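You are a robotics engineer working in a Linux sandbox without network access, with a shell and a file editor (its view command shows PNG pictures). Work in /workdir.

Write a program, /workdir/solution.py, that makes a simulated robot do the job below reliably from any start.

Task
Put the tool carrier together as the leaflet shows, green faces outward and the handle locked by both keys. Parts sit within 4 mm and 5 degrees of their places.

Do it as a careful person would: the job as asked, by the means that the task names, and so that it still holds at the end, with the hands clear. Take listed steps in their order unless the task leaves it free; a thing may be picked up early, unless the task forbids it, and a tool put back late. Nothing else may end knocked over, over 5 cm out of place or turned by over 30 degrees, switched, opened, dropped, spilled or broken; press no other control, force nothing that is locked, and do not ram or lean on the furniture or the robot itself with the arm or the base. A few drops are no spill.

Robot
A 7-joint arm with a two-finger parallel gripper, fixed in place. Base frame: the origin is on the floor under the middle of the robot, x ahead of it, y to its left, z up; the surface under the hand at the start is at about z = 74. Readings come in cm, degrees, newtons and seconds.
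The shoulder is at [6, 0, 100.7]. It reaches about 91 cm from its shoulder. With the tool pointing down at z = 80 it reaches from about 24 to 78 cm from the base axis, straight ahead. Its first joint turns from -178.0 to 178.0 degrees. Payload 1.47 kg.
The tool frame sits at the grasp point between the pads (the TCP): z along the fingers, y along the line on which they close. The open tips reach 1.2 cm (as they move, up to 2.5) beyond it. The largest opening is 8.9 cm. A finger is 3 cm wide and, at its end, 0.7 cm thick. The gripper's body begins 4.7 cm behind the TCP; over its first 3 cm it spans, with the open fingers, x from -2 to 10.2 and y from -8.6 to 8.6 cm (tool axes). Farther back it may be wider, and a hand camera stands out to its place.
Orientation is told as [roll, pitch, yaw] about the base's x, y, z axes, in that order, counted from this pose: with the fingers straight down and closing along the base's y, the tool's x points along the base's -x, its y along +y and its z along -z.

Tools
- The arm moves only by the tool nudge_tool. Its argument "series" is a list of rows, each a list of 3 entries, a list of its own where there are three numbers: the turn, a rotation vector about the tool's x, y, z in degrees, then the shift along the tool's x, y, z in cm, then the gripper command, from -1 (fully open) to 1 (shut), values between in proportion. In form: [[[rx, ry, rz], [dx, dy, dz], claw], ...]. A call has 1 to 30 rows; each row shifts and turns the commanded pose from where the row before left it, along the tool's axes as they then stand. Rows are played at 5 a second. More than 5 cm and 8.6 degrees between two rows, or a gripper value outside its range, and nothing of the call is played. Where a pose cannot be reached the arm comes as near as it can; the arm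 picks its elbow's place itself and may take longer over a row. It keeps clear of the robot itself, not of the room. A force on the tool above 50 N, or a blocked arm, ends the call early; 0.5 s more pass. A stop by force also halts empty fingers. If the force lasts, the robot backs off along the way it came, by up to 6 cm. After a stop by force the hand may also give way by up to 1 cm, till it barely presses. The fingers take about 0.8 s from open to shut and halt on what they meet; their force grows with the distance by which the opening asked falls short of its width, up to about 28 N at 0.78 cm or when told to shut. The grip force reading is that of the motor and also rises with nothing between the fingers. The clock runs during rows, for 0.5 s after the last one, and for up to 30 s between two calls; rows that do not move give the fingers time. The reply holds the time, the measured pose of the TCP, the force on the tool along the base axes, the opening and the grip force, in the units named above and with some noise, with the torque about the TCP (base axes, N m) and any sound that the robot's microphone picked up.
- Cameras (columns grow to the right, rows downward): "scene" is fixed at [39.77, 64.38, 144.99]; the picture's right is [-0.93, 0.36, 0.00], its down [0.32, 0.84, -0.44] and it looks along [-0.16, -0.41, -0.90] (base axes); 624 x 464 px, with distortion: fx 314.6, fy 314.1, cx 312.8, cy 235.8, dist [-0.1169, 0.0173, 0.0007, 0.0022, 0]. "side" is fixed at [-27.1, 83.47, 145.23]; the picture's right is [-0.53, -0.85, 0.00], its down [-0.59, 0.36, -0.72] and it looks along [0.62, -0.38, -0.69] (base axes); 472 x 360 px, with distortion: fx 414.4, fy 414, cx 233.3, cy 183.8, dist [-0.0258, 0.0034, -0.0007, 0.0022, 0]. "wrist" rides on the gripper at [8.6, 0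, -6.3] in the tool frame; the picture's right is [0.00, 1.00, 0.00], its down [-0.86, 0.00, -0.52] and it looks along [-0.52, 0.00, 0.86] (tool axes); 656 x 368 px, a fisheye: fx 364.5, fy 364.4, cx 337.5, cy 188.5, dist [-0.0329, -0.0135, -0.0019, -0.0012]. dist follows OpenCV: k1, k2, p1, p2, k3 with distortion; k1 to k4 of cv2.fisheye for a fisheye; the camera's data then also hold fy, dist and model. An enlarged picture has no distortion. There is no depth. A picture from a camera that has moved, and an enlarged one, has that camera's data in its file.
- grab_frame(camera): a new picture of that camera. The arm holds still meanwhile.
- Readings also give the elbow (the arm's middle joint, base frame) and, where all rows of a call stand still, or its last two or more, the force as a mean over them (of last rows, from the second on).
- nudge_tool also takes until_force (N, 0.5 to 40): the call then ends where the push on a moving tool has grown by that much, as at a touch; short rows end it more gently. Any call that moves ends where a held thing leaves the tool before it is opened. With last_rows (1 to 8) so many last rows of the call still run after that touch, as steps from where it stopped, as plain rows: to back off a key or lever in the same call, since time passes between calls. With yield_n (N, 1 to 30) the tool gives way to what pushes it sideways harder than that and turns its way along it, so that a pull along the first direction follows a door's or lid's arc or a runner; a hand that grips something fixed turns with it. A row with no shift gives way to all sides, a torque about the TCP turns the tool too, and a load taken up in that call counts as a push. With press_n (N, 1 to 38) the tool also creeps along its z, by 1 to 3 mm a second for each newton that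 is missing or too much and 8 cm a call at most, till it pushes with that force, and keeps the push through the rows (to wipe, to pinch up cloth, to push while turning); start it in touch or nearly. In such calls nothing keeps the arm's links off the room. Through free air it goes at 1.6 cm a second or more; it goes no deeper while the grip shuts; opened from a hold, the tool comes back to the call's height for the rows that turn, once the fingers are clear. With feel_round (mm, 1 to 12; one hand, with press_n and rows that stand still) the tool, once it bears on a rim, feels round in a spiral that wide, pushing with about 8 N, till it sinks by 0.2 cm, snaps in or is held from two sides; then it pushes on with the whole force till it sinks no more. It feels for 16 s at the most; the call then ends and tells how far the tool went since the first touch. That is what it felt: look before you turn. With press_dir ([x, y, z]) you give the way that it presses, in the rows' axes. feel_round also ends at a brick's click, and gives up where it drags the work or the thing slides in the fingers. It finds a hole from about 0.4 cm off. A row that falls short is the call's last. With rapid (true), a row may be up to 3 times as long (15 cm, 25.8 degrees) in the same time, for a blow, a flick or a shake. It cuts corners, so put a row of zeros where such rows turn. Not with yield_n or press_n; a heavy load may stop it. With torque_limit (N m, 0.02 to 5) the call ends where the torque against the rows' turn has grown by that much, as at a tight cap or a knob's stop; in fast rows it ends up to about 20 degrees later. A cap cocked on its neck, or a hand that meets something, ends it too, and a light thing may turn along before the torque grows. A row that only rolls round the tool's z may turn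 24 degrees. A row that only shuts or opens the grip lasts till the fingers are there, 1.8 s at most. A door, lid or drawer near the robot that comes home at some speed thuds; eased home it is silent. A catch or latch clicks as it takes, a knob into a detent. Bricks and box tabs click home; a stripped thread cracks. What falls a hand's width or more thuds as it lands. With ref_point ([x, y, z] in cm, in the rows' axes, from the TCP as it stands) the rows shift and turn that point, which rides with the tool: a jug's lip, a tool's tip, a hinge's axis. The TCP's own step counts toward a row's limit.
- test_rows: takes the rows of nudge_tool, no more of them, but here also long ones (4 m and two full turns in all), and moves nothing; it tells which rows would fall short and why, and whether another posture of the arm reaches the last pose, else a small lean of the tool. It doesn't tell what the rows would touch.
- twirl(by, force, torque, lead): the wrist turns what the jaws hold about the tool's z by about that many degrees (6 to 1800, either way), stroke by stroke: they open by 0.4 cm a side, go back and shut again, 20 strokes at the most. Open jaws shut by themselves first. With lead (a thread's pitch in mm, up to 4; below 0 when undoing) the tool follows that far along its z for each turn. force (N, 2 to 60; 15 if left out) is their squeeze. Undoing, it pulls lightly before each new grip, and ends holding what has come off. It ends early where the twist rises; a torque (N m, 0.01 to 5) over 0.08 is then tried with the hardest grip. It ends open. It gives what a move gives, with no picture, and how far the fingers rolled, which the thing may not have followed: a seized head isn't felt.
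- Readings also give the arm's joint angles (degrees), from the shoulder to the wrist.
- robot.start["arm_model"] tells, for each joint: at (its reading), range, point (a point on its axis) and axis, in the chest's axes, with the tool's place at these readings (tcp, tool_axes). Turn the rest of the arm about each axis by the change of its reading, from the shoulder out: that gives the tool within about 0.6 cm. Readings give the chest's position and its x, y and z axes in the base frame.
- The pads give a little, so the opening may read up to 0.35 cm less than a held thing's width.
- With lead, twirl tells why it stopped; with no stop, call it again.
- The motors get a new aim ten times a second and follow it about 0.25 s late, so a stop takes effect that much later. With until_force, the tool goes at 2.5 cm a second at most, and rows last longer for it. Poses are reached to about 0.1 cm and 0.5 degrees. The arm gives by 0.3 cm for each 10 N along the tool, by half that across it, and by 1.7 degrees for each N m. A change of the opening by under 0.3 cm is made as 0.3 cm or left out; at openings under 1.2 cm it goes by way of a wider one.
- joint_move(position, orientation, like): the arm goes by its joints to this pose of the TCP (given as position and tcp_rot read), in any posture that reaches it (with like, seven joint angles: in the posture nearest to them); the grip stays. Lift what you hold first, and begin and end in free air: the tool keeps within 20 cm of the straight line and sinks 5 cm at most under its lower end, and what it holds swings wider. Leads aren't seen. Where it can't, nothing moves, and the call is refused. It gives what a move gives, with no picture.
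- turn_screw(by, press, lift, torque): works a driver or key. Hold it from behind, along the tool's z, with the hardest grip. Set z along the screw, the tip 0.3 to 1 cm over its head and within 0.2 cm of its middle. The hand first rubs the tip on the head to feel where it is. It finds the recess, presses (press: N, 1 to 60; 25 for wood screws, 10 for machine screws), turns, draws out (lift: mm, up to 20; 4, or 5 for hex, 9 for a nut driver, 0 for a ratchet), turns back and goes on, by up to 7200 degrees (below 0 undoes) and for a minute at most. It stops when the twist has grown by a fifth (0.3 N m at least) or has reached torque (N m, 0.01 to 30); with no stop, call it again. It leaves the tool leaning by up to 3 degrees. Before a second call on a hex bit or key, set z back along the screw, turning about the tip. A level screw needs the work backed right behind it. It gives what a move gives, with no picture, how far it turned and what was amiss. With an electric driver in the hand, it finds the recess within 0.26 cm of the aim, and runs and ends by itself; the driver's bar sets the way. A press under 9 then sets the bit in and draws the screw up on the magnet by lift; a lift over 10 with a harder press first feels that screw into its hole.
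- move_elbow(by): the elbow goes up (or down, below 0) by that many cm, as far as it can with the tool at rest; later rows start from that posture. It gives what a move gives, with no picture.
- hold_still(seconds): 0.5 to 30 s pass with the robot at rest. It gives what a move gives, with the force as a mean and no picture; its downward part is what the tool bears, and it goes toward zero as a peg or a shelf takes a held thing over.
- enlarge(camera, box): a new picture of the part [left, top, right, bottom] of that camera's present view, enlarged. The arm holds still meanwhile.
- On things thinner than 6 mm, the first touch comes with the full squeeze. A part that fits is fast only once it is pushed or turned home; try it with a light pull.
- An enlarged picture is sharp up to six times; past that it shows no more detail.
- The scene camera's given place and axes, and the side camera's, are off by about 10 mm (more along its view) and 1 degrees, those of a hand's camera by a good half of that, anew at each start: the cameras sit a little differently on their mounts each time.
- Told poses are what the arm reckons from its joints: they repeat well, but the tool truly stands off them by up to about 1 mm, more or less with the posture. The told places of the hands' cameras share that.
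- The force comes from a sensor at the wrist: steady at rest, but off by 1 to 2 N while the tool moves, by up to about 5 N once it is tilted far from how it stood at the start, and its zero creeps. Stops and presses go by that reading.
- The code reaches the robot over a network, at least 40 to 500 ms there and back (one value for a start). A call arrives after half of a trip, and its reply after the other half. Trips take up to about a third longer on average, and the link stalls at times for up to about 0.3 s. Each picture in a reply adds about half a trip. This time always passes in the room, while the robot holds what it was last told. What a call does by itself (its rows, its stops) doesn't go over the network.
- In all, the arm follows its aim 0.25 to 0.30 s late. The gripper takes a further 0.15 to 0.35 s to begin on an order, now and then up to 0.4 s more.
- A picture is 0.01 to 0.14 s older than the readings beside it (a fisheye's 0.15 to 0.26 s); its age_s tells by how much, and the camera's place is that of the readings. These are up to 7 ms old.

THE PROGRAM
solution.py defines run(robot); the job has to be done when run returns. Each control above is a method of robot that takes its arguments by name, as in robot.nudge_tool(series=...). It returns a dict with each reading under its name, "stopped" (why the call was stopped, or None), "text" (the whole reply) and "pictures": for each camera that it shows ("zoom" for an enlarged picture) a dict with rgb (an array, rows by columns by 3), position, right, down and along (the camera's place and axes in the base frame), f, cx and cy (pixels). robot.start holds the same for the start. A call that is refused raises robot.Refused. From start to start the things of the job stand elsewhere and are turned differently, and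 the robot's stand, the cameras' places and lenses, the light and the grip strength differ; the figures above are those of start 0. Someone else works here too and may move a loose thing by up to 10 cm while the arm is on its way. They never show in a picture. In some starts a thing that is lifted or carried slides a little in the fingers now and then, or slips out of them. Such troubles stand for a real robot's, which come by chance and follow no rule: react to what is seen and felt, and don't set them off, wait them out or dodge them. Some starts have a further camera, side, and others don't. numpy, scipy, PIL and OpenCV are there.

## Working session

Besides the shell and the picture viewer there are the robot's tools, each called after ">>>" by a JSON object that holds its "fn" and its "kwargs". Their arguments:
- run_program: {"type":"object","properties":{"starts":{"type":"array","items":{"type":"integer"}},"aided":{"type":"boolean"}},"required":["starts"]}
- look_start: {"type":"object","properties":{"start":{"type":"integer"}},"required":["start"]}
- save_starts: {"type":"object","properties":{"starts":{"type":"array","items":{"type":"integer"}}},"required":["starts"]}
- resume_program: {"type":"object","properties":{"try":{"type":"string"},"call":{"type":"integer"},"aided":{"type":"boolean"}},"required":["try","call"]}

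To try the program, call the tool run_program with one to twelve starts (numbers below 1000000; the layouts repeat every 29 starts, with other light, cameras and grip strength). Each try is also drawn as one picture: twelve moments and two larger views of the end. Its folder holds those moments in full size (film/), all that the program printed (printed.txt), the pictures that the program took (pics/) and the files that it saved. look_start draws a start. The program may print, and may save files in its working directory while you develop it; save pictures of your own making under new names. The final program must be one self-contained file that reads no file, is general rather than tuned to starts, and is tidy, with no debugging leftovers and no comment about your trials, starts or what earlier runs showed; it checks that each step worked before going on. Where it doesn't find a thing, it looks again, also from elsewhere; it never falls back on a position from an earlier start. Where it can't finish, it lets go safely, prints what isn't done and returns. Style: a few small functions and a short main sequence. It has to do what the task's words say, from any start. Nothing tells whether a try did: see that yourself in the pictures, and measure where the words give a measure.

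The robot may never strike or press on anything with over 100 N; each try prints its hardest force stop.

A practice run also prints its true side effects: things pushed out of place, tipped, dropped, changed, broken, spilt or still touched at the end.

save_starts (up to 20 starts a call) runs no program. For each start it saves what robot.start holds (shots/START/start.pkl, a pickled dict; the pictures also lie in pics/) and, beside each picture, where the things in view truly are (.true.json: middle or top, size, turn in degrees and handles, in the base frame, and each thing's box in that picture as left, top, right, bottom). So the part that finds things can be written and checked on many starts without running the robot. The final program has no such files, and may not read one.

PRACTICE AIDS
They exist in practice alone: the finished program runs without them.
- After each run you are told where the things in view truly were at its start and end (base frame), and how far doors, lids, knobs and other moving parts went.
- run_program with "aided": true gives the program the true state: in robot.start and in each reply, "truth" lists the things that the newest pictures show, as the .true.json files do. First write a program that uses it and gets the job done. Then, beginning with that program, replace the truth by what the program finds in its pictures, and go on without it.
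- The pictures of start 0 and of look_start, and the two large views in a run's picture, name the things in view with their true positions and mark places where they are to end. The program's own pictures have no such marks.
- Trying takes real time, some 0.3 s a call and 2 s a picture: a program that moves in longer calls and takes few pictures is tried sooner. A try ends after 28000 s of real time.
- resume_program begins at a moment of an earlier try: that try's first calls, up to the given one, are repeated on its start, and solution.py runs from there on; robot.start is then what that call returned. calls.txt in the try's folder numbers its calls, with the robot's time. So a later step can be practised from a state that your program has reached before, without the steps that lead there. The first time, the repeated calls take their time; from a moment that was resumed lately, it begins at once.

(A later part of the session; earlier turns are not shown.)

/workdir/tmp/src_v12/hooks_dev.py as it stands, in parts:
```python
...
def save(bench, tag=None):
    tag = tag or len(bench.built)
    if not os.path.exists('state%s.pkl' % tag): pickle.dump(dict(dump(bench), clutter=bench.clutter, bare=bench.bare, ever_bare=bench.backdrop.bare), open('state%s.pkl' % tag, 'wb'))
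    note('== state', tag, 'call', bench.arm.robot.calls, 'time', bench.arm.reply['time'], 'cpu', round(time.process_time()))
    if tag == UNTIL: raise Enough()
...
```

View /workdir/tmp/k82.png

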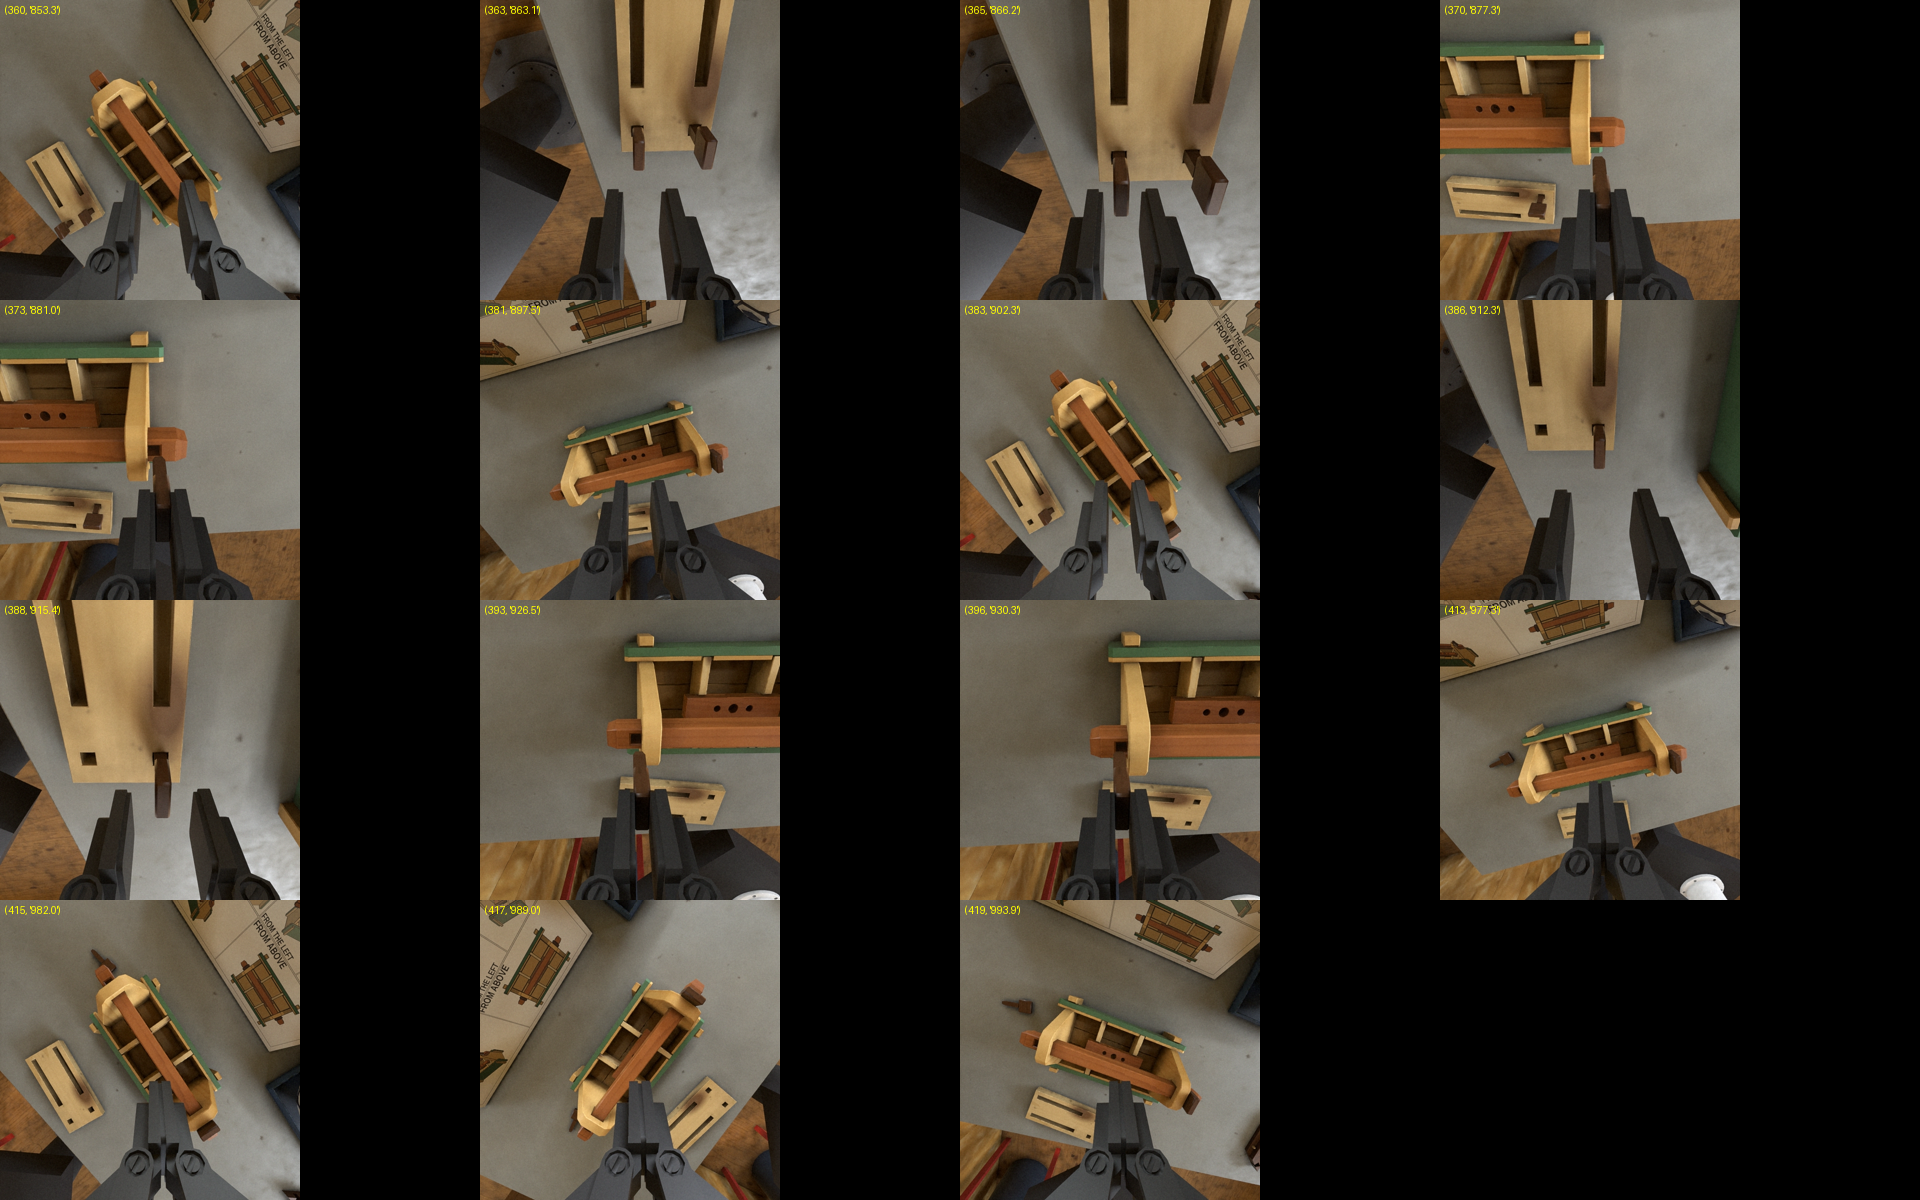

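View /workdir/runs/063_start79/film.png

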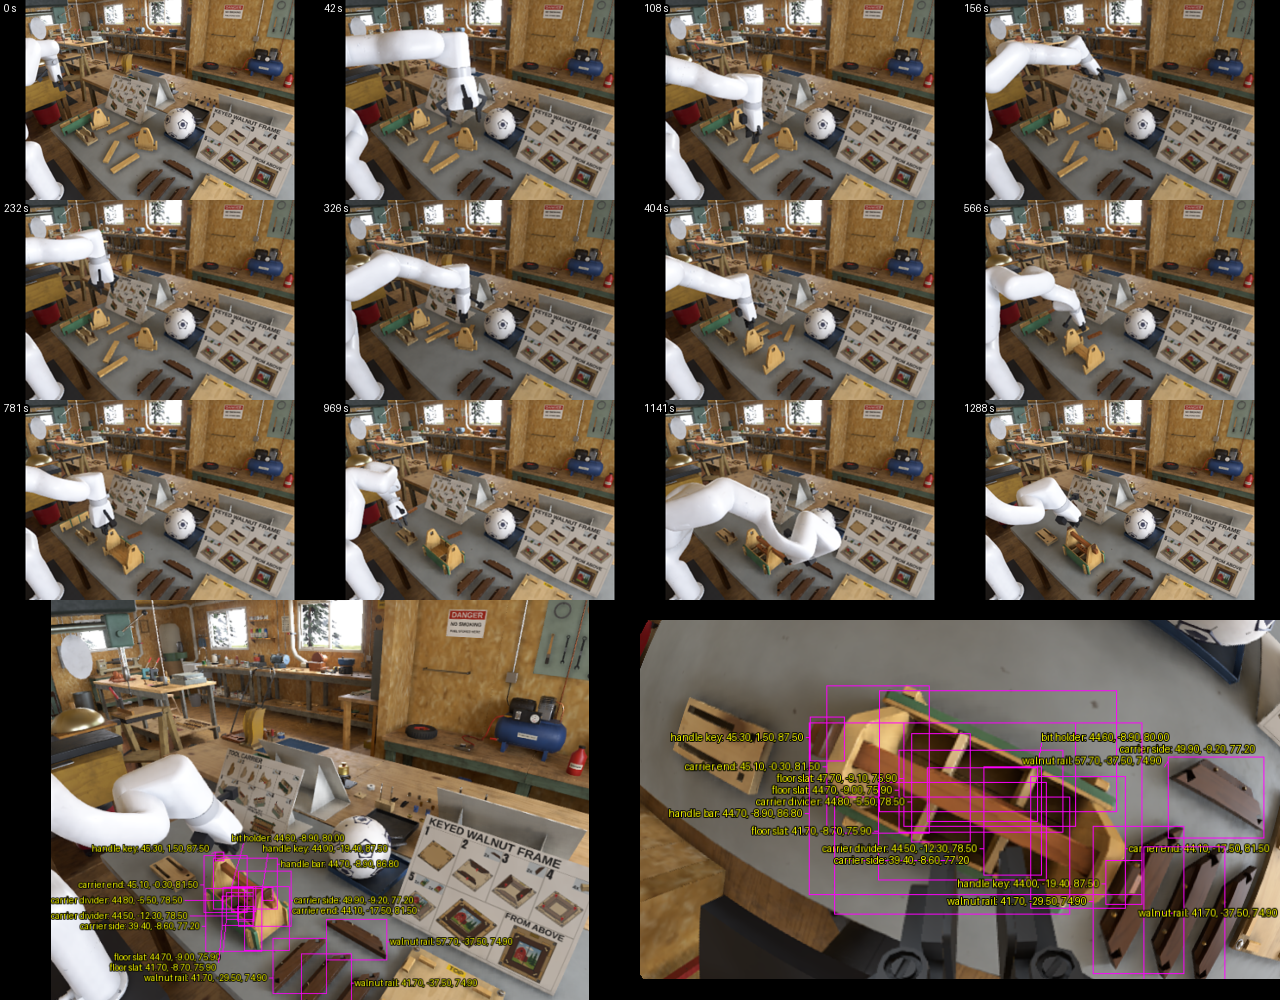

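```bash
cd /workdir && sed -n 1521,1660p solution.py && sed -n 1731,1802p solution.py && sed -n 1877,1933p solution.py
```

```text
def check_there(bench, part, views):
    if edge_share(part, views, bench.parts) < 0.45:
        raise bench.lose(part, "is not where it was")


def sight(bench, part):
    """Measures a part from where the hand is."""
    views = [bench.view()]
    if part.in_stand():
        stand = [p for p in bench.loose() if p.shape is STAND or p.in_stand()]
        settle([(stand, part.pose, AS_ONE), ([part], part.pose, IN_SLOT)], views, bench.parts)
    else:
        settle([([part], shift(*part.middle()), ON_TABLE)], views, bench.parts)
    check_there(bench, part, views)


def grasp(bench, part, grip):
    """Closes the fingers, which turn and centre the part between them."""
    arm = bench.arm
    arm.jaws(0)
    if abs(arm.opening - grip.thickness + 0.1) > 0.28 + 0.07 * grip.thickness:
        arm.jaws(grip.opening)
        part.failed_grips.append(arm.pose)
        raise bench.lose(part, "is not in the fingers")
    off = untwist(inv(arm.pose) @ part.pose @ grip.pose) * [1, 0, 1, 0, 1, 0]
    bench.held, bench.grip, bench.taken_from = part, grip, part.pose
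    bench.in_hand = bench.as_taken = twist(off) @ inv(grip.pose)


def take(bench, part, grip):
    """Comes down on a part, looking at it twice on the way, and grips it."""
    arm, tool = bench.arm, leaned(part.pose @ grip.pose, grip.lean)
    bench.travel(lookouts(part, tool, grip.opening)[0], grip.opening)
    sight(bench, part)
    tool = leaned(part.pose @ grip.pose, grip.lean)
    bench.moved(arm.go(lookouts(part, tool, grip.opening)[1], 1.5, until_force=10))
    check_there(bench, part, [bench.view()])
    if arm.go(tool, 0.5, until_force=6) and gap(arm.pose, tool)[0] > 0.3:
        part.failed_grips.append(tool)
        raise bench.lose(part, "is in the way of the fingers")
    grasp(bench, part, grip)


def pick(bench, part, grip):
    """Takes a part and lifts it clear."""
    take(bench, part, grip)
    way = part.pose[:3, 2] if upright(part.pose) else np.array([0, 0, 1])
    bench.moved(bench.arm.go(within_reach(shift(*2.5 * way) @ bench.arm.pose), 0.7))


def measure(bench, margin=15):
    """Measures how the held part sits in the fingers, and where the carrier stands as seen from here.

    A slat or the bar shows too few edges to follow a slide in the fingers. Gives how well the view bears the part out.
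    """
    part, views = bench.held, [bench.view()]
    part.pose = bench.arm.pose @ bench.as_taken
    pads = shift(*apply(bench.arm.pose, PADS)) @ turn(z=heading(bench.arm.pose[:, 1]) - 90)
    slack = AS_TAKEN * [1, 1, 1, 1, 1 if upright(bench.taken_from) else 8, 1]
    if part.shape in (SLAT, BAR):
        settle([([part], pads, slack)], views, bench.parts)
    else:
        slide = 1.5 if part.shape in LOPSIDED else 0.6
        refit([part], pads, slack, [0.5 * (part.shape is not KEY), 0, slide, 0, 8, 0], views, bench.parts, 0.2 - slide, margin)
    if bench.built:
        dragged = 3.0 if part.shape is BAR else 0.8
        refit(bench.built, carrier_frame(bench), AS_ONE, [dragged, 0.8, 0, 0, 0, 2.5], views, bench.parts)
    bench.in_hand = inv(bench.arm.pose) @ part.pose
    if borne_out(bench.built, views, bench.parts) < 0.35:
        raise Trouble("the carrier is not where it was")
    return likeness(part, views, bench.parts)


def bring(bench, pose, step=3.5, **guard):
    """Moves the held part to a pose."""
    bench.moved(bench.arm.go(pose @ inv(bench.in_hand), step, **guard))


def wriggle(bench, pose, sway):
    """Sways the held part from side to side while easing it down."""
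    moves = [pose[:3, :3] @ [sway * np.sin(6 * np.pi * t), sway * np.sin(4 * np.pi * t), -0.35 * t]
             for t in np.arange(1, 25) / 24]
    bench.arm.play([shift(*move) @ bench.arm.pose for move in moves], until_force=9)
    bench.moved()


def lower(bench, pose, step=0.15, sways=(0.12, 0.22)):
    """Lowers the held part to a pose, wriggling it where it catches; gives the height by which it falls short."""
    for sway in (*sways, None):
        bench.arm.go(pose @ inv(bench.in_hand), step, until_force=3)
        bench.moved()
        short = bench.held.pose[2, 3] - pose[2, 3]
        if short < 0.3 or sway is None:
            return short
        wriggle(bench, pose, sway)


def let_go(bench, rise):
    arm, part = bench.arm, bench.held
    if upward(part.pose)[0]:
        # A part that stands on end topples at the least jerk.
        for width in arm.opening + np.array([-0.17, 0.17, 0.55]):
            arm.jaws(width)
    arm.jaws(min(bench.grip.opening, bench.grip.thickness + (0.6 if upright(bench.taken_from) else 1.2)))
    bench.held = None
    bench.moved(arm.go(backed_off(arm.pose, part, 2), 0.7, rest=0))
    bench.moved(arm.go(within_reach(backed_off(arm.pose, part, rise)), 1.5))


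def set_down(bench, place):
    """Puts the held part down on the table, or in the stand."""
    slot = 1.5 * bench.held.at(place).in_stand()
    bench.travel(shift(z=4.5) @ place @ inv(bench.in_hand))
    measure(bench)
    bring(bench, shift(z=1.5 + slot) @ place, 0.5, until_force=8)
    bring(bench, shift(z=0.8 + slot) @ place)
    if lower(bench, shift(z=-0.1) @ place, sways=(0.12, 0.22) if slot else ()) > 1.2:
        raise Trouble(f"the {bench.held.name} did not come down")
    bench.held.pose = place
    let_go(bench, 3 if upright(place) else 8.5)


def withdraw(bench):
    """Draws the held part out of the carrier, or the empty hand away. A bar that is half in is left balanced."""
    arm, part = bench.arm, bench.held
    if part and part.shape is BAR and upright(bench.taken_from) and abs(part.pose[2, 3] - seat(bench, len(bench.built))[2, 3]) < 1:
        back = np.sign(bench.grip.pose[0, 3]) * part.pose[:3, 0]
        short = (part.middle() - carrier_frame(bench)[:3, 3]) @ back
        half_in = abs(bench.grip.pose[0, 3]) > BALANCE
        if short < SLIDE + 1:
            bench.moved(arm.go(shift(*((BALANCE if half_in else SLIDE + 1) - short) * back) @ arm.pose, 0.5))
        if half_in:
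            let_go(bench, 1)
    bench.moved(arm.go(within_reach(shift(z=4.5) @ arm.pose), 0.5))


def parking(bench, part, held=None):
    """A place for a part, for a key in the stand, and the grip to take it there; None for both if the hand has no room."""
    others = bench.others(bench.held or part)
    holes = [p for p in stand_contents(bench.parts) if p.shape is part.shape is KEY and (held or not part.in_stand())]
def survey(bench, angles=((-35, 10), (35, 28))):
    """Measures each part of the carrier from these rolls and pitches of the hand; gives the views."""
    spot = carrier_frame(bench)[:3, 3] + [0, 0, 5]
    views = [bench.view_of(spot, roll, pitch, 31) for roll, pitch in angles]
    refit(bench.built, carrier_frame(bench), AS_ONE, [2.4, 1.6, 0, 0, 0, 6], views, bench.parts)
    settle([([p], p.pose, PLAY[p.shape]) for p in bench.built], views, bench.parts)
    return views


def sits_right(bench, views):
    """Whether the views show the latest part down in its seat."""
    part = bench.built[-1]
    if part.shape is not END:
        refit([part], shift(*part.middle()) @ turn(z=heading(part.pose[:, 0])), np.array(PLAY[part.shape]),
              [0, 0.8, 0.8, 0, 4, 0], views, bench.parts, drift=0.6, margin=30 if part.shape is SLAT else 7)
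    return likeness(part, views, bench.parts) > 0.4 and seated(bench, len(bench.built) - 1, part)


def inspect(bench):
    """Checks the latest part; if that seems amiss, it looks again from elsewhere."""
    latest, expected = bench.built[-1], inv(bench.built[0].pose) @ bench.built[-1].pose
    views = survey(bench)
    if not sits_right(bench, views):
        latest.pose = bench.built[0].pose @ expected
        if not sits_right(bench, views + survey(bench, ((-75, 20), (0, 15), (75, 20)))):
            bench.built.pop()
            raise Trouble(f"the {latest.name} does not sit in its place")


# ---------------------------------------------------------------- the steps

def spanning(a, b, height):
    """The level frame midway between two points whose x axis runs from the first to the second."""
    return shift(*(a + b)[:2] / 2, height) @ turn(z=heading(b - a))


def carrier_frame(bench):
    if len(bench.built) < 2:
        return bench.built[0].pose @ inv(STEPS[0][1]) if bench.built else bench.site
    first, second = bench.built[:2]
    return spanning(first.point(), second.point(), first.pose[2, 3])


def seat(bench, step):
    """Where a step's part belongs, going by the parts that are to hold it."""
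    (name, place), built = STEPS[step], bench.built
    x, y, z = place[:3, 3]
    height = carrier_frame(bench)[2, 3] + z if built else TABLE
    if name == "side":
        return spanning(built[0].point(-y, 0, 3.2), built[1].point(y, 0, 3.2), height) @ (SAME if y < 0 else REVERSED)
    if name == "divider":
        return spanning(built[5].point(x, 0, 6.4), built[6].point(-x, 0, 6.4), height)
    if name == "bit holder":
        return spanning(built[7].point(z=3.5), built[8].point(z=3.5), height)
    if name == "handle bar":
        return spanning(built[0].point(z=12.8), built[1].point(z=12.8), height)
    if name == "key":
        bar, end = built[10], built[int(x > 0)]
        slot = bar.point(x * np.sign(bar.pose[:3, 0] @ carrier_frame(bench)[:3, 0]), 0, 2.2)
        return shift(*(slot + end.point(0, -1.16, 13.9))[:2] / 2, height) @ turn(z=heading(bar.pose[:, 0]) + 90)
    return carrier_frame(bench) @ place


def seated(bench, step, part):
    """Whether a part is down in a step's seat, the right way round; ends and slats may still need a shift sideways."""
    off = inv(seat(bench, step)) @ part.pose
    facing = off[0, 0] if part.shape in LOPSIDED else abs(off[0, 0])
    tilt = np.degrees(np.arccos(min(1, off[2, 2])))
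    near = abs(off[2, 3]) < 0.25 and norm(off[:2, 3]) < (1.0 if part.shape in (END, SLAT) else 0.35)
    return near and tilt < 4.5 and facing > 0.98


def insert(bench, step, flip, aside, above, margin):
    """Brings the held part down towards its seat, looking twice on the way; tells whether its guides have it."""
    high, low, guided = STAGES[bench.held.shape]
    past_end = shift(*0.3 * (bench.held.shape is KEY) * unit(STEPS[step][1][0, 3] * carrier_frame(bench)[:3, 0]))
    bench.travel(shift(z=high) @ aside @ seat(bench, step) @ flip @ inv(bench.in_hand))
    measure(bench, margin)
    place = past_end @ aside @ seat(bench, step) @ flip
    bring(bench, shift(z=high - 0.5) @ place)
    if lower(bench, shift(z=low + 0.8) @ place, 0.5, sways=()) > 0.8:
        return False
    measure(bench, margin)
    place = aside @ seat(bench, step) @ flip
    bring(bench, shift(z=low + 0.4) @ place)
    bring(bench, shift(z=low) @ place)
    sways = () if bench.held.shape is SLAT else (0.12, 0.22, 0.35)
    return lower(bench, shift(z=above or -0.06) @ place, 0.15 if low > 2 else 0.08, sways) < guided


def press_home(bench, part):
    """Presses on the top of a part that was let go above its seat, and feels how high it still is."""
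    arm = bench.arm
    tool = part.pose @ ways_to_take(part, part.pose, bench.points(part), part.shape.size[2] - 0.1)[0].pose
    bench.travel(shift(z=4.5) @ tool, 0)
    arm.go(shift(z=-0.5) @ tool, 0.3, until_force=12)
    part.pose = shift(z=max(0, (arm.pose - tool)[2, 3])) @ part.pose
    bench.moved(arm.go(shift(z=4.5) @ tool, 1.0))


def drop_in(bench, step):
    """Lowers a slat, side, divider, bit holder or key into its seat; an outer slat comes down wide and is moved in."""
    name, place = STEPS[step]
    outward = np.sign(place[1, 3]) * (name == "slat") * carrier_frame(bench)[:3, 1]
    tips, above = (0.75, 0.8) if outward.any() else (None, 0.0)
    part = fetch(bench, bench.loose(name), shift(z=above) @ seat(bench, step), tips)
    flip = bench.grip.flip
    for margin in (15, 2):
        if insert(bench, step, flip, shift(*0.45 * outward), above, margin):
            break
        withdraw(bench)
    else:
        raise Trouble(f"the {name} did not go in")
    if outward.any():
        bring(bench, shift(z=bench.held.pose[2, 3] - seat(bench, step)[2, 3]) @ seat(bench, step) @ flip, 0.1)
    short = part.pose[2, 3] - seat(bench, step)[2, 3]
    part.pose = seat(bench, step) @ flip
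    bench.built.append(part)
    let_go(bench, 3)
    if short > 0.09 and name != "slat":
        press_home(bench, part)


# Offsets of the bar's tip, sideways and upwards, that are tried in turn where it catches.
TIP_OFFSETS = ((0, 0), (0, 0.15), (0, -0.15), (0, 0.3), (0, -0.3))
# How far the bar is from its place when it enters the first hole, and the second.
MOUTHS = 22.0, 3.4
```

```bash
cd /workdir && python3 - <<'EOF'
from PIL import Image
r='runs/063_start82/pics/'
fs=['414','419','422','438','443','446']
ims=[Image.open(r+f+'_zoom.png').convert('RGB') for f in fs]
print([i.size for i in ims])
W=Image.new('RGB',(640*3,640*2))
for i,m in enumerate(ims): W.paste(m.resize((640,640)),(640*(i%3),640*(i//3)))
W.save('tmp/k82b.png')
EOF
for f in 414 419 422 438 443 446; do cat runs/063_start82/pics/${f}_zoom.json; echo; done; cat src/hooks_dev.py | head -80; cat src/build.sh
```

```text
[(656, 656), (656, 656), (656, 656), (656, 656), (656, 656), (656, 656)]
{"position": [13.52, 41.17, 89.45], "right": [0.8261, 0.5636, 0.0041], "down": [0.48, -0.7073, 0.519], "along": [0.2955, -0.4268, -0.8547], "f": 494.1, "cx": 328.9, "cy": 337.8, "age_s": 0.182}
{"position": [47.05, 46.79, 104.4], "right": [0.6584, -0.7526, 0.0002], "down": [-0.6423, -0.5618, 0.5214], "along": [-0.3923, -0.3435, -0.8533], "f": 494.1, "cx": 328.9, "cy": 337.8, "age_s": 0.182}
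{"position": [47.09, 46.63, 102.13], "right": [0.6584, -0.7526, 0.0001], "down": [-0.6422, -0.5618, 0.5215], "along": [-0.3925, -0.3434, -0.8533], "f": 494.1, "cx": 328.9, "cy": 337.8, "age_s": 0.18}
{"position": [17.4, 43.79, 89.4], "right": [0.8173, 0.5761, -0.0027], "down": [0.4952, -0.7001, 0.5145], "along": [0.2945, -0.4218, -0.8575], "f": 494.1, "cx": 328.9, "cy": 337.8, "age_s": 0.18}
{"position": [33.25, 62.67, 104.59], "right": [0.657, -0.7539, 0.0053], "down": [-0.6496, -0.5624, 0.5115], "along": [-0.3827, -0.3395, -0.8593], "f": 494.1, "cx": 328.9, "cy": 337.8, "age_s": 0.2}
{"position": [33.13, 62.96, 102.92], "right": [0.6572, -0.7536, 0.0019], "down": [-0.6436, -0.5599, 0.5219], "along": [-0.3922, -0.3442, -0.853], "f": 494.1, "cx": 328.9, "cy": 337.8, "age_s": 0.194}
import pickle, time, traceback, os
SHAPES = dict(END=END, SLAT=SLAT, SIDE=SIDE, DIVIDER=DIVIDER, HOLDER=HOLDER, BAR=BAR, KEY=KEY, STAND=STAND)
class Enough(BaseException): pass
class Counted:
    def __init__(s, robot): s.r, s.calls, s.pics, s.start, s.log, s.Refused, s.truth = robot, 0, 0, robot.start, [], robot.Refused, []
    def __getattr__(s, k):
        def f(**a):
            rep = getattr(s.r, k)(**a); s.calls += 1
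            s.log.append((k, a, {x: y for x, y in rep.items() if x != 'pictures'}))
            if rep.get('truth'): s.truth = rep['truth']
            if rep.get('stopped'): note('   STOP', s.calls, rep['stopped'][:90])
            if 'sound' in rep['text'] or 'hear' in rep['text']: note('   SOUND', s.calls, rep['text'][-200:])
            return rep
        return f
def dump(bench):
    ix = lambda p: None if p is None else bench.parts.index(p)
    return dict(mount=bench.mount, parts=[(p.name, [k for k, v in SHAPES.items() if v is p.shape][0], p.pose) for p in bench.parts],
                built=[ix(p) for p in bench.built], site=bench.site, held=ix(bench.held), in_hand=bench.in_hand, grip=bench.grip and tuple(bench.grip),
                lost=[(p.name, [k for k, v in SHAPES.items() if v is p.shape][0], p.pose) for p in bench.lost], taken_from=bench.taken_from, as_taken=bench.as_taken, width=bench.arm.width, calls=bench.arm.robot.calls, tool=bench.arm.pose)
def load(bench, d):
    bench.parts = [Part(n, SHAPES[k], T) for n, k, T in d['parts']]
    bench.built = [bench.parts[k] for k in d['built']]
    bench.held = None if d['held'] is None else bench.parts[d['held']]
    for k in ('mount', 'site', 'in_hand', 'clutter', 'bare', 'grip', 'taken_from', 'as_taken'): setattr(bench, k, d.get(k))
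    bench.grip = Grip(*bench.grip) if isinstance(bench.grip, tuple) else None
    bench.lost = [Part(n, SHAPES[k], T) for n, k, T in d.get('lost', [])]; bench.backdrop = Backdrop((), d.get('ever_bare', d.get('bare', np.zeros(1)) > 0))
    bench.arm.width = d['width']; bench.arm.robot.calls = d['calls'] - 1
N, LAST = [0, 0, 0, 0], []
def pack(v): return dict(jpg=cv2.imencode('.jpg', v.rgb, [1, 97, cv2.IMWRITE_JPEG_SAMPLING_FACTOR, 0x111111])[1], f=v.focus, c=v.centre, told=v.told, opening=v.opening)
def keep_view(bench, v): LAST[:] = LAST[-1:] + [(v, dump(bench))]
def keep_tour(bench, views):
    N[1] += 1; note('tour', N[1], 'call', bench.arm.robot.calls)
    pickle.dump(dict(dump(bench), views=[pack(v) for v in views]), open('tour%d.pkl' % N[1], 'wb'))
def keep_close(bench, views):
    pickle.dump(dict(views=[pack(v) for v in views], lost=[(p.name, p.pose) for p in bench.lost], ever_bare=bench.backdrop.bare), open('close%d.pkl' % N[1], 'wb'))
def note_stock(bench):
    tr = bench.arm.robot.truth; pickle.dump(tr, open('truth%d.pkl' % N[1], 'wb'))
    note('mount', untwist(bench.mount), len(bench.parts), 'missing', [NAMES[s] for s in missing(bench.parts)])
    for p in bench.loose():
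        ts = [t for t in tr if p.name.split()[-1] in t['name'].split()[-1]]
        tilt = np.degrees(np.arccos(np.clip(p.pose[2, 2], -1, 1)))
        t = min(ts, key=lambda t: norm(p.middle() - t['centre'])) if ts else dict(centre=p.middle(), tilt=tilt)
        e = norm(p.middle() - t['centre'])
        if p.shape is not STAND and (e > 0.3 or tilt > 2 or t['tilt'] > 2): note('  STOCK', p.name, p.middle(), p.pose[2, :3], 'err', e, 'tilt', tilt, t['tilt'])
    flush()
def flush(): open('log.txt', 'w').write('\n'.join(LOG) + '\n')
def snapshot(bench, what):
    v, pre = LAST[-1]; N[0] += 1
    LOG[-1] += ' #%d' % N[0]
    truth = bench.arm.robot.truth
    if what == 'measure' and truth:
        h = bench.held; t = min(truth, key=lambda t: norm(h.middle() - t['centre']))
        c = h.cloud(); R = turn(z=heading(bench.arm.pose[:, 1]) - 90)[:3, :3]
        note('   truth', t['name'], (t['centre'] - h.middle()) @ R, 'tilt', t['tilt'], 'z', np.array(t['foot_top_z']) - [c[:, 2].min(), c[:, 2].max()])
    flush()
    pickle.dump(dict(dump(bench), what=what, pre=pre, truth=truth, other=pack(LAST[0][0]) if what == 'inspect' else None, **pack(v)), open('snap%03d.pkl' % N[0], 'wb'))
def note_inspect(bench, views, before):
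    for k, (p, b) in enumerate(zip(bench.built, before)):
        place = carrier_frame(bench) @ STEPS[k][1]
        off = min((untwist(inv(place) @ p.pose @ f) for f in (SAME, REVERSED)), key=lambda v: abs(v[5]))
        note('  inspect' if k == len(before) - 1 else '   also', p.name, likeness(p, views, bench.parts), 'moved', untwist(inv(b) @ p.pose), 'off', off)
def save(bench, tag=None):
    tag = tag or len(bench.built)
    if not os.path.exists('state%s.pkl' % tag): pickle.dump(dict(dump(bench), clutter=bench.clutter, bare=bench.bare, ever_bare=bench.backdrop.bare), open('state%s.pkl' % tag, 'wb'))
    note('== state', tag, 'call', bench.arm.robot.calls, 'time', bench.arm.reply['time'], 'cpu', round(time.process_time()))
    if tag == UNTIL: raise Enough()
def troubled(bench, trouble):
    if not isinstance(trouble, Trouble): note('BUG', traceback.format_exc()[-1200:])
    N[2] += 1; note('TROUBLE', len(bench.built), str(trouble)[:80]); save(bench, 'T%d' % N[2]); flush()
    if N[2] >= MAX_TROUBLES: raise Enough()
real_travel, DROPPED = Bench.travel, []
def dropping_travel(bench, goal, width=None):
    part, arm = bench.held, bench.arm
    if part and part.name in DROPS and part.name not in DROPPED and upright(bench.taken_from):
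        DROPPED.append(part.name)
        poses = [p for leg in route(arm.pose, goal, arm.opening, bench.points(), part) for p in leg + [leg[-1]] * 2]
        k = np.random.default_rng().integers(0, max(1, min(14, int(DROP_SHARE * len(poses)) - 3)))
        poses = [arm.aim] + poses[:k + 4]
        steps = [untwist(inv(a) @ b) for a, b in zip(poses, poses[1:])]
        claw = 1 - 2 * (bench.grip.thickness + 0.4) / FULL_OPEN
#!/bin/bash
# build.sh [resume-tuple] [until] [max troubles]
cd /workdir/src; (cat [0-9]*.py; echo "RESUME = ${1:-None}"; echo "UNTIL = ${2:-13}"; echo "MAX_TROUBLES = ${3:-5}"; echo "DROPS = ${4:-()}"; echo "DROP_SHARE = ${5:-0.7}"; cat hooks_dev.py) > /workdir/solution.py; python3 -m py_compile /workdir/solution.py
```

View /workdir/tmp/k82b.png

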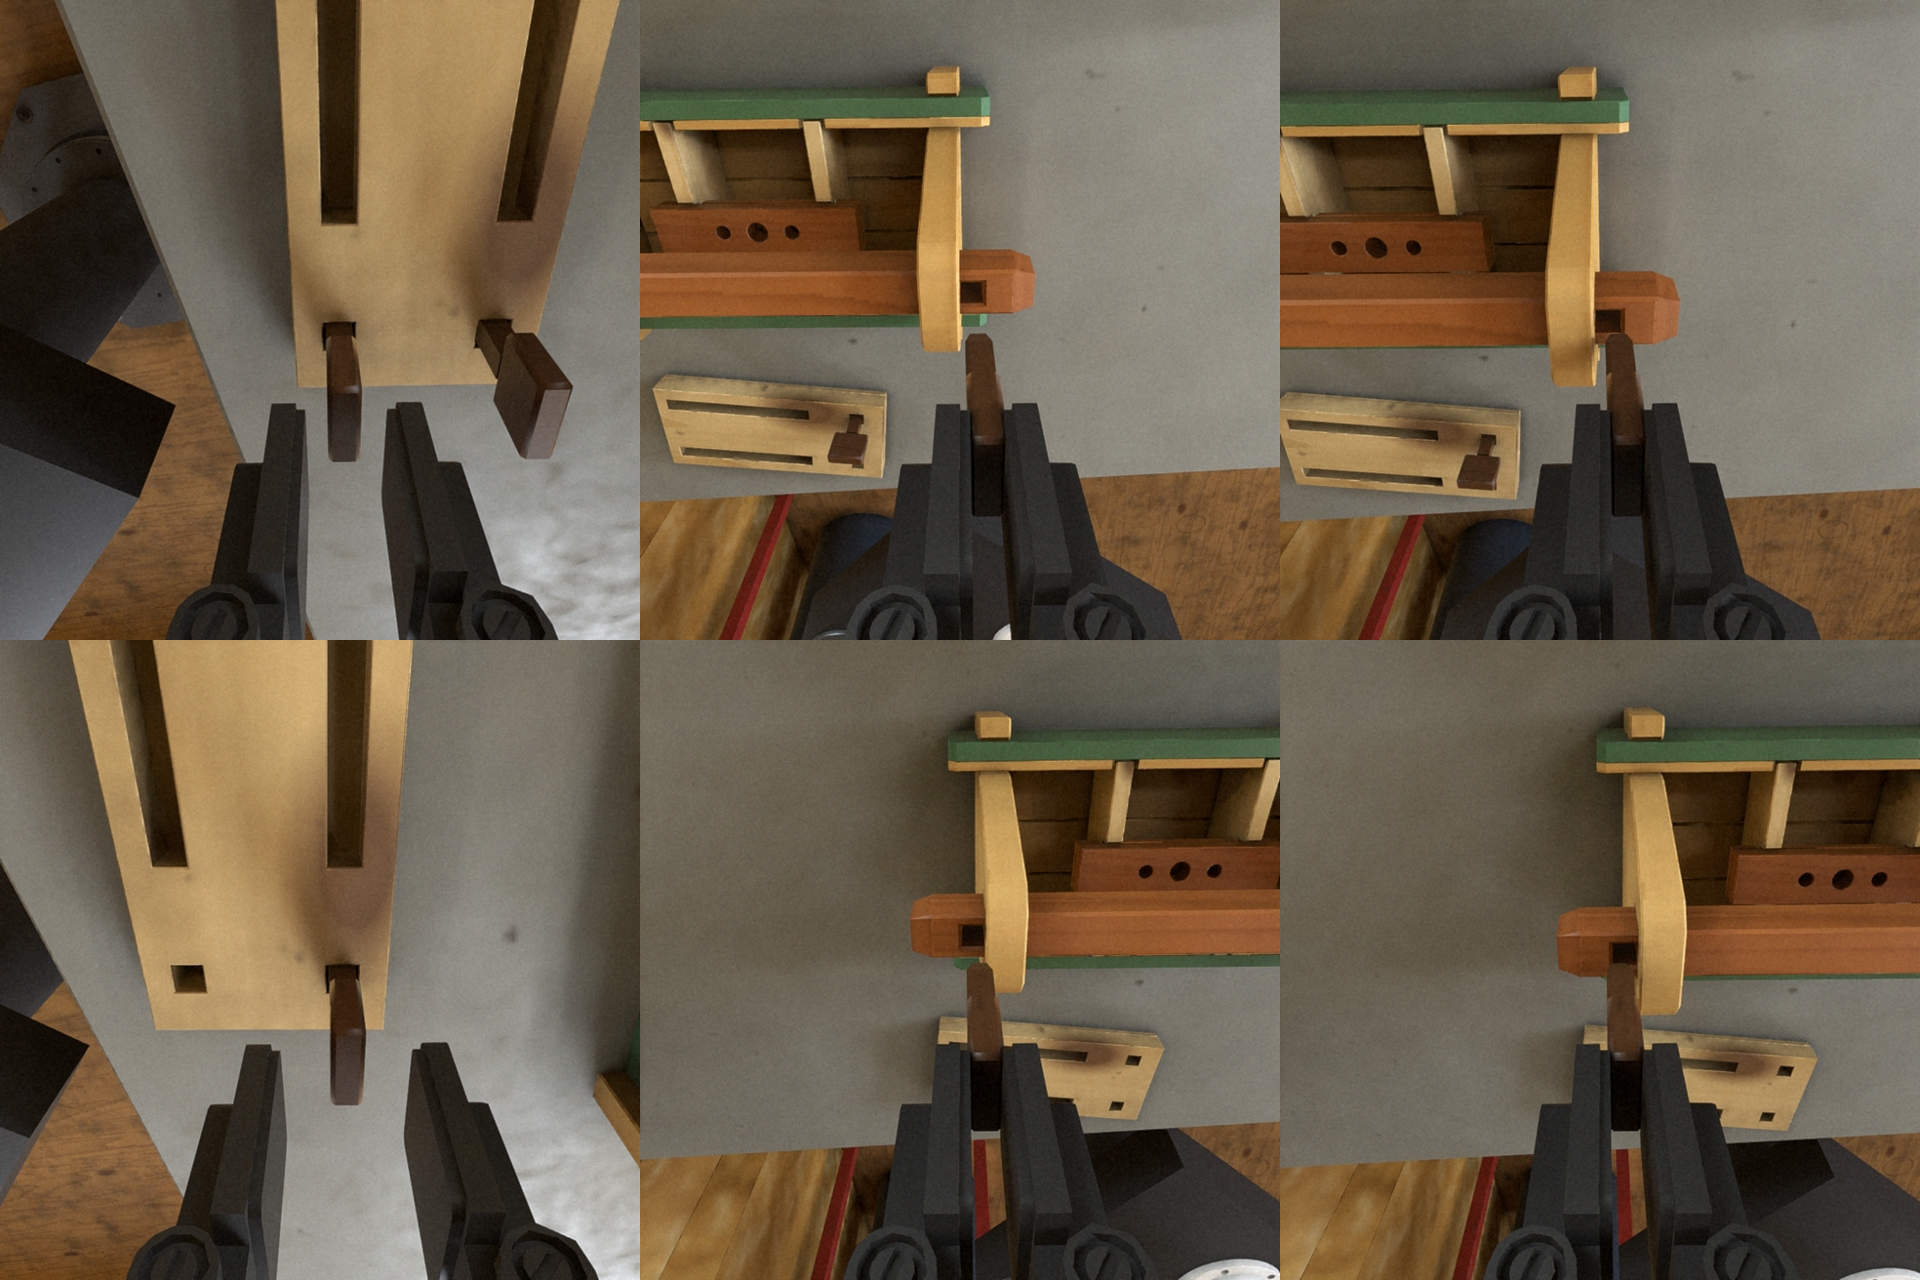

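```bash
cd /workdir && grep -n "STAGES" -A3 solution.py | head -12; grep -n "def insert" -A26 src/60_work.py; grep -n "def lower" -A14 src/60_work.py; grep -l "key does not sit\|key did not go" runs/0[45]*/log.txt runs/06*/log.txt; echo; grep -n "== state 11" -A40 runs/061_start74/log.txt | cut -c1-200; cat dev/ld.py; cat dev/snap.py
```

```text
1874:STAGES = {SLAT: (16.0, 2.2, 1.3), SIDE: (9.0, 3.5, 2.1), DIVIDER: (6.0, 4.15, 3.0), HOLDER: (3.0, 1.4, 0.5), KEY: (6.5, 3.4, 2.6)}
1875-
1876-
1877-def insert(bench, step, flip, aside, above, margin):
--
1879:    high, low, guided = STAGES[bench.held.shape]
1880-    past_end = shift(*0.3 * (bench.held.shape is KEY) * unit(STEPS[step][1][0, 3] * carrier_frame(bench)[:3, 0]))
1881-    bench.travel(shift(z=high) @ aside @ seat(bench, step) @ flip @ inv(bench.in_hand))
1882-    measure(bench, margin)
546:def insert(bench, step, flip, aside, above, margin):
547-    """Brings the held part down towards its seat, looking twice on the way; tells whether its guides have it."""
548-    high, low, guided = STAGES[bench.held.shape]
549-    past_end = shift(*0.3 * (bench.held.shape is KEY) * unit(STEPS[step][1][0, 3] * carrier_frame(bench)[:3, 0]))
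550-    bench.travel(shift(z=high) @ aside @ seat(bench, step) @ flip @ inv(bench.in_hand))
551-    measure(bench, margin)
552-    place = past_end @ aside @ seat(bench, step) @ flip
553-    bring(bench, shift(z=high - 0.5) @ place)
554-    if lower(bench, shift(z=low + 0.8) @ place, 0.5, sways=()) > 0.8:
555-        return False
556-    measure(bench, margin)
557-    place = aside @ seat(bench, step) @ flip
558-    bring(bench, shift(z=low + 0.4) @ place)
559-    bring(bench, shift(z=low) @ place)
560-    sways = () if bench.held.shape is SLAT else (0.12, 0.22, 0.35)
561-    return lower(bench, shift(z=above or -0.06) @ place, 0.15 if low > 2 else 0.08, sways) < guided
562-
563-
564-def press_home(bench, part):
565-    """Presses on the top of a part that was let go above its seat, and feels how high it still is."""
566-    arm = bench.arm
567-    tool = part.pose @ ways_to_take(part, part.pose, bench.points(part), part.shape.size[2] - 0.1)[0].pose
568-    bench.travel(shift(z=4.5) @ tool, 0)
569-    arm.go(shift(z=-0.5) @ tool, 0.3, until_force=12)
570-    note("  pressed", part.name, (arm.pose - tool)[2, 3], arm.force)
571-    part.pose = shift(z=max(0, (arm.pose - tool)[2, 3])) @ part.pose
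572-    bench.moved(arm.go(shift(z=4.5) @ tool, 1.0))
267:def lower(bench, pose, step=0.15, sways=(0.12, 0.22)):
268-    """Lowers the held part to a pose, wriggling it where it catches; gives the height by which it falls short."""
269-    for sway in (*sways, None):
270-        bench.arm.go(pose @ inv(bench.in_hand), step, until_force=3)
271-        bench.moved()
272-        short = bench.held.pose[2, 3] - pose[2, 3]
273-        note("  lower", untwist(inv(pose) @ bench.held.pose), bench.arm.force)
274-        if short < 0.3 or sway is None:
275-            return short
276-        wriggle(bench, pose, sway)
277-
278-
279-def let_go(bench, rise):
280-    arm, part = bench.arm, bench.held
281-    if upward(part.pose)[0]:

502:== state 11 call 416 time 974.00 cpu 57
503-pick key 0.94 [0.35 0.   7.2 ] [ 0. -0.  1.] 1.70 0 [59.13 45.1  81.68 86.12  7.98 -0.54]
504-   go [ 0.04 -0.05  0.01  0.12  0.   -0.15] [-0.7  0.6  0.3] 
505-  sight key [ 0.04  0.01 -0.   -0.13 -0.01 -0.01]
506-  there key 0.71 #72
507-   go [-0.03 -0.   -0.03 -0.01  0.01 -0.18] [-0.8  0.5  0.1] 
508-  there key 0.74 #73
509-   go [-0.02 -0.02  0.06  0.09  0.01 -0.18] [-0.8  0.5  0.3] 
510-  grip 0.80 0.80 [-0.7  0.5  0.3]
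511-   go [ 0.05  0.01 -0.05  0.   -0.    0.  ] [-0.9  0.7  0.2] 
512-   refit key 4 8 4 8 [-0.04 -0.    0.05 -0.   -0.14  0.  ] 
513-   refit end 4 8 4 8 [ 0. -0. -0. -0. -0. -0.] 
514-  measure 0.73 [ 0.07 -0.02  0.01 -0.    0.    0.  ] carrier [-0.01 -0.02 -0.   -0.   -0.01 -0.03] #74
515-   go [ 0.01  0.01  0.01 -0.07 -0.01 -0.23] [-0.9  0.4  0. ] 
516-   go [ 0.02 -0.07 -0.01 -0.07 -0.01 -0.23] [-1.   0.8  0.1] 
517-  lower [-0.02 -0.06  0.01  0.1  -0.01  0.22] [-1.   0.8  0.1]
518-   refit key 4 8 4.40 8.40 [-0.02 -0.    0.03 -0.   -0.12  0.  ] 
519-   refit end 4 8 4 8 [-0. -0. -0. -0.  0. -0.] 
520-  measure 0.69 [ 0.05 -0.01  0.   -0.   -0.01 -0.  ] carrier [-0.01  0.02 -0.   -0.   -0.01 -0.  ] #75
521-   go [ 0.01 -0.02  0.01  0.04 -0.02 -0.24] [-0.9  0.8  0. ] 
522-   go [ 0.01 -0.01  0.03 -0.06 -0.02 -0.24] [-1.   0.9  0.2] 
523-   go [ 0.07  0.01 -0.05  0.04  0.08 -0.24] [-0.7  1.5  2.5] 
524-  lower [-0.07  0.01  0.06 -0.    0.08  0.24] [-0.7  1.5  2.5]
525-   go [-0.01  0.01  0.02  0.    0.1  -0.  ] [-1.   0.9  0. ] 
526-   go [ 0.03 -0.02  0.02 -0.   -0.   -0.  ] [-1.   0.8 -0.1] 
527-   refit end 5.00 9.00 4 8 [ 0. -0. -0.  0. -0.  0.] 
528-   also end 0.86 moved [ 0.01  0.04  0.   -0.02 -0.01  0.16] off [ 0.   -0.03  0.   -0.22 -0.01 -0.16]
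529-   also end 0.88 moved [-0.01 -0.03  0.    0.01  0.01  0.05] off [-0.   -0.03 -0.03 -0.03  0.02 -0.24]
530-   also slat 0.63 moved [-0.09  0.11  0.    0.01  0.   -0.26] off [ 0.11 -0.2   0.02 -0.02 -0.09  0.2 ]
531-   also slat 0.60 moved [ 0.03 -0.01  0.   -0.01 -0.   -0.12] off [ 0.12 -0.01  0.02 -0.03 -0.09 -0.02]
532-   also slat 0.72 moved [ 0.05 -0.12  0.   -0.01 -0.    0.24] off [ 0.11 -0.17  0.02 -0.04 -0.09  0.71]
533-   also side 0.80 moved [ 0.03 -0.01  0.   -0.02 -0.    0.  ] off [-0.03 -0.04  0.   -0.22 -0.05  0.03]
534-   also side 0.93 moved [-0.02  0.01  0.   -0.01  0.    0.02] off [-0.01 -0.01 -0.02 -0.02  0.05 -0.04]
535-   also divider 0.77 moved [-0.02 -0.03  0.    0.05  0.01  0.14] off [-0.02  0.04  0.    0.62  0.02 -0.26]
536-   also divider 0.71 moved [-0.02 -0.01  0.   -0.01  0.01 -0.11] off [ 0.05  0.04  0.   -0.05  0.02 -0.39]
537-   also bit holder 0.70 moved [-0.02  0.01  0.    0.02  0.01 -0.3 ] off [-0.05  0.    0.   -0.06 -0.01 -0.03]
538-   also handle bar 0.87 moved [-0.01 -0.01  0.02  0.02 -0.01 -0.13] off [-0.05  0.04  0.03 -0.15 -0.04 -0.01]
539-  inspect key 0.75 moved [-0.03  0.01 -0.    0.16 -0.18 -0.04] off [ 0.04  0.03 -0.   -0.16  0.18  0.08] #76
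540-   refit key 4 8 4 8 [ 0.01  0.    0.01  0.   -0.33  0.05] 
541-== state 12 call 440 time 1023.70 cpu 59
542-pick key 0.76 [0.   0.   7.01] [ 0. -0.  1.] 2.80 0 [59.1  49.93 81.48 87.06 -0.    0.  ]
import sys,pickle; sys.path.insert(0,'/workdir')
from solution import *
import solution as S
class Dummy: pass
def bench_from(path):
    d=pickle.load(open(path,'rb'))
    b=Bench.__new__(Bench); b.arm=Dummy(); b.arm.robot=Dummy(); S.load(b,d); b.arm.pose=d['tool']; b.arm.opening=d['width']
    if b.clutter is None: b.clutter=np.zeros((0,3))
    return b,d
def unpack(p,mount):
    T=p['told']; rgb=cv2.imdecode(p['jpg'],1)
    return View(dict(rgb=rgb,f=p['f'],cx=p['c'][0],cy=p['c'][1],position=T[:3,3],right=T[:3,0],down=T[:3,1],along=T[:3,2]),p['opening'],mount)
np.set_printoptions(precision=2,suppress=True,linewidth=150)
from common import *
def unpack(d,mount):
    T=d['told']
    return View(dict(rgb=cv2.imdecode(d['jpg'],1),f=d['f'],cx=d['c'][0],cy=d['c'][1],right=T[:3,0],down=T[:3,1],along=T[:3,2],position=T[:3,3]),d['opening'],mount)
def mkparts(d): return [Part(n,SHAPES[k],T) for n,k,T in d['parts']]
def load_snap(run,k):
    d=pickle.load(open(f'/workdir/runs/{run}/snap{k:03d}.pkl','rb'))
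    return d,unpack(d,d['mount']),mkparts(d)
if __name__=='__main__':
    ims=[]
    for k in map(int,sys.argv[2:]):
        d,v,parts=load_snap(sys.argv[1],abs(k)); v=v if k>0 else unpack(d['other'],d['mount']); im=draw(v,parts); cv2.putText(im,str(k),(5,25),0,1,(0,0,255),2); ims.append(im)
    mont(ims,min(3,len(ims)),'../tmp/m.png')
def back(v,pose,px,axis,val):
    T=inv(pose)@v.pose; r=T[:3,:3]@np.r_[(np.array(px)-v.centre)/v.focus,1]; o=T[:3,3]
    return o+r*(val-o[axis])/r[axis]
def profile(v,pose,y,z,xs):
    """colour steps along the part's x at given y,z"""
    P=apply(pose,np.c_[xs,np.full(len(xs),y),np.full(len(xs),z)])
    c=sum(sample(v.smooth,v.pixels(P+d*pose[:3,1])) for d in (-.1,0,.1))/3
    g=norm(np.gradient(c,axis=0),axis=1); k=np.where((g==ndimage.maximum_filter1d(g,7))&(g>0.25*np.percentile(g,98)))[0]
    return [(round(float(xs[i]),2),round(float(g[i]),2)) for i in k]
```

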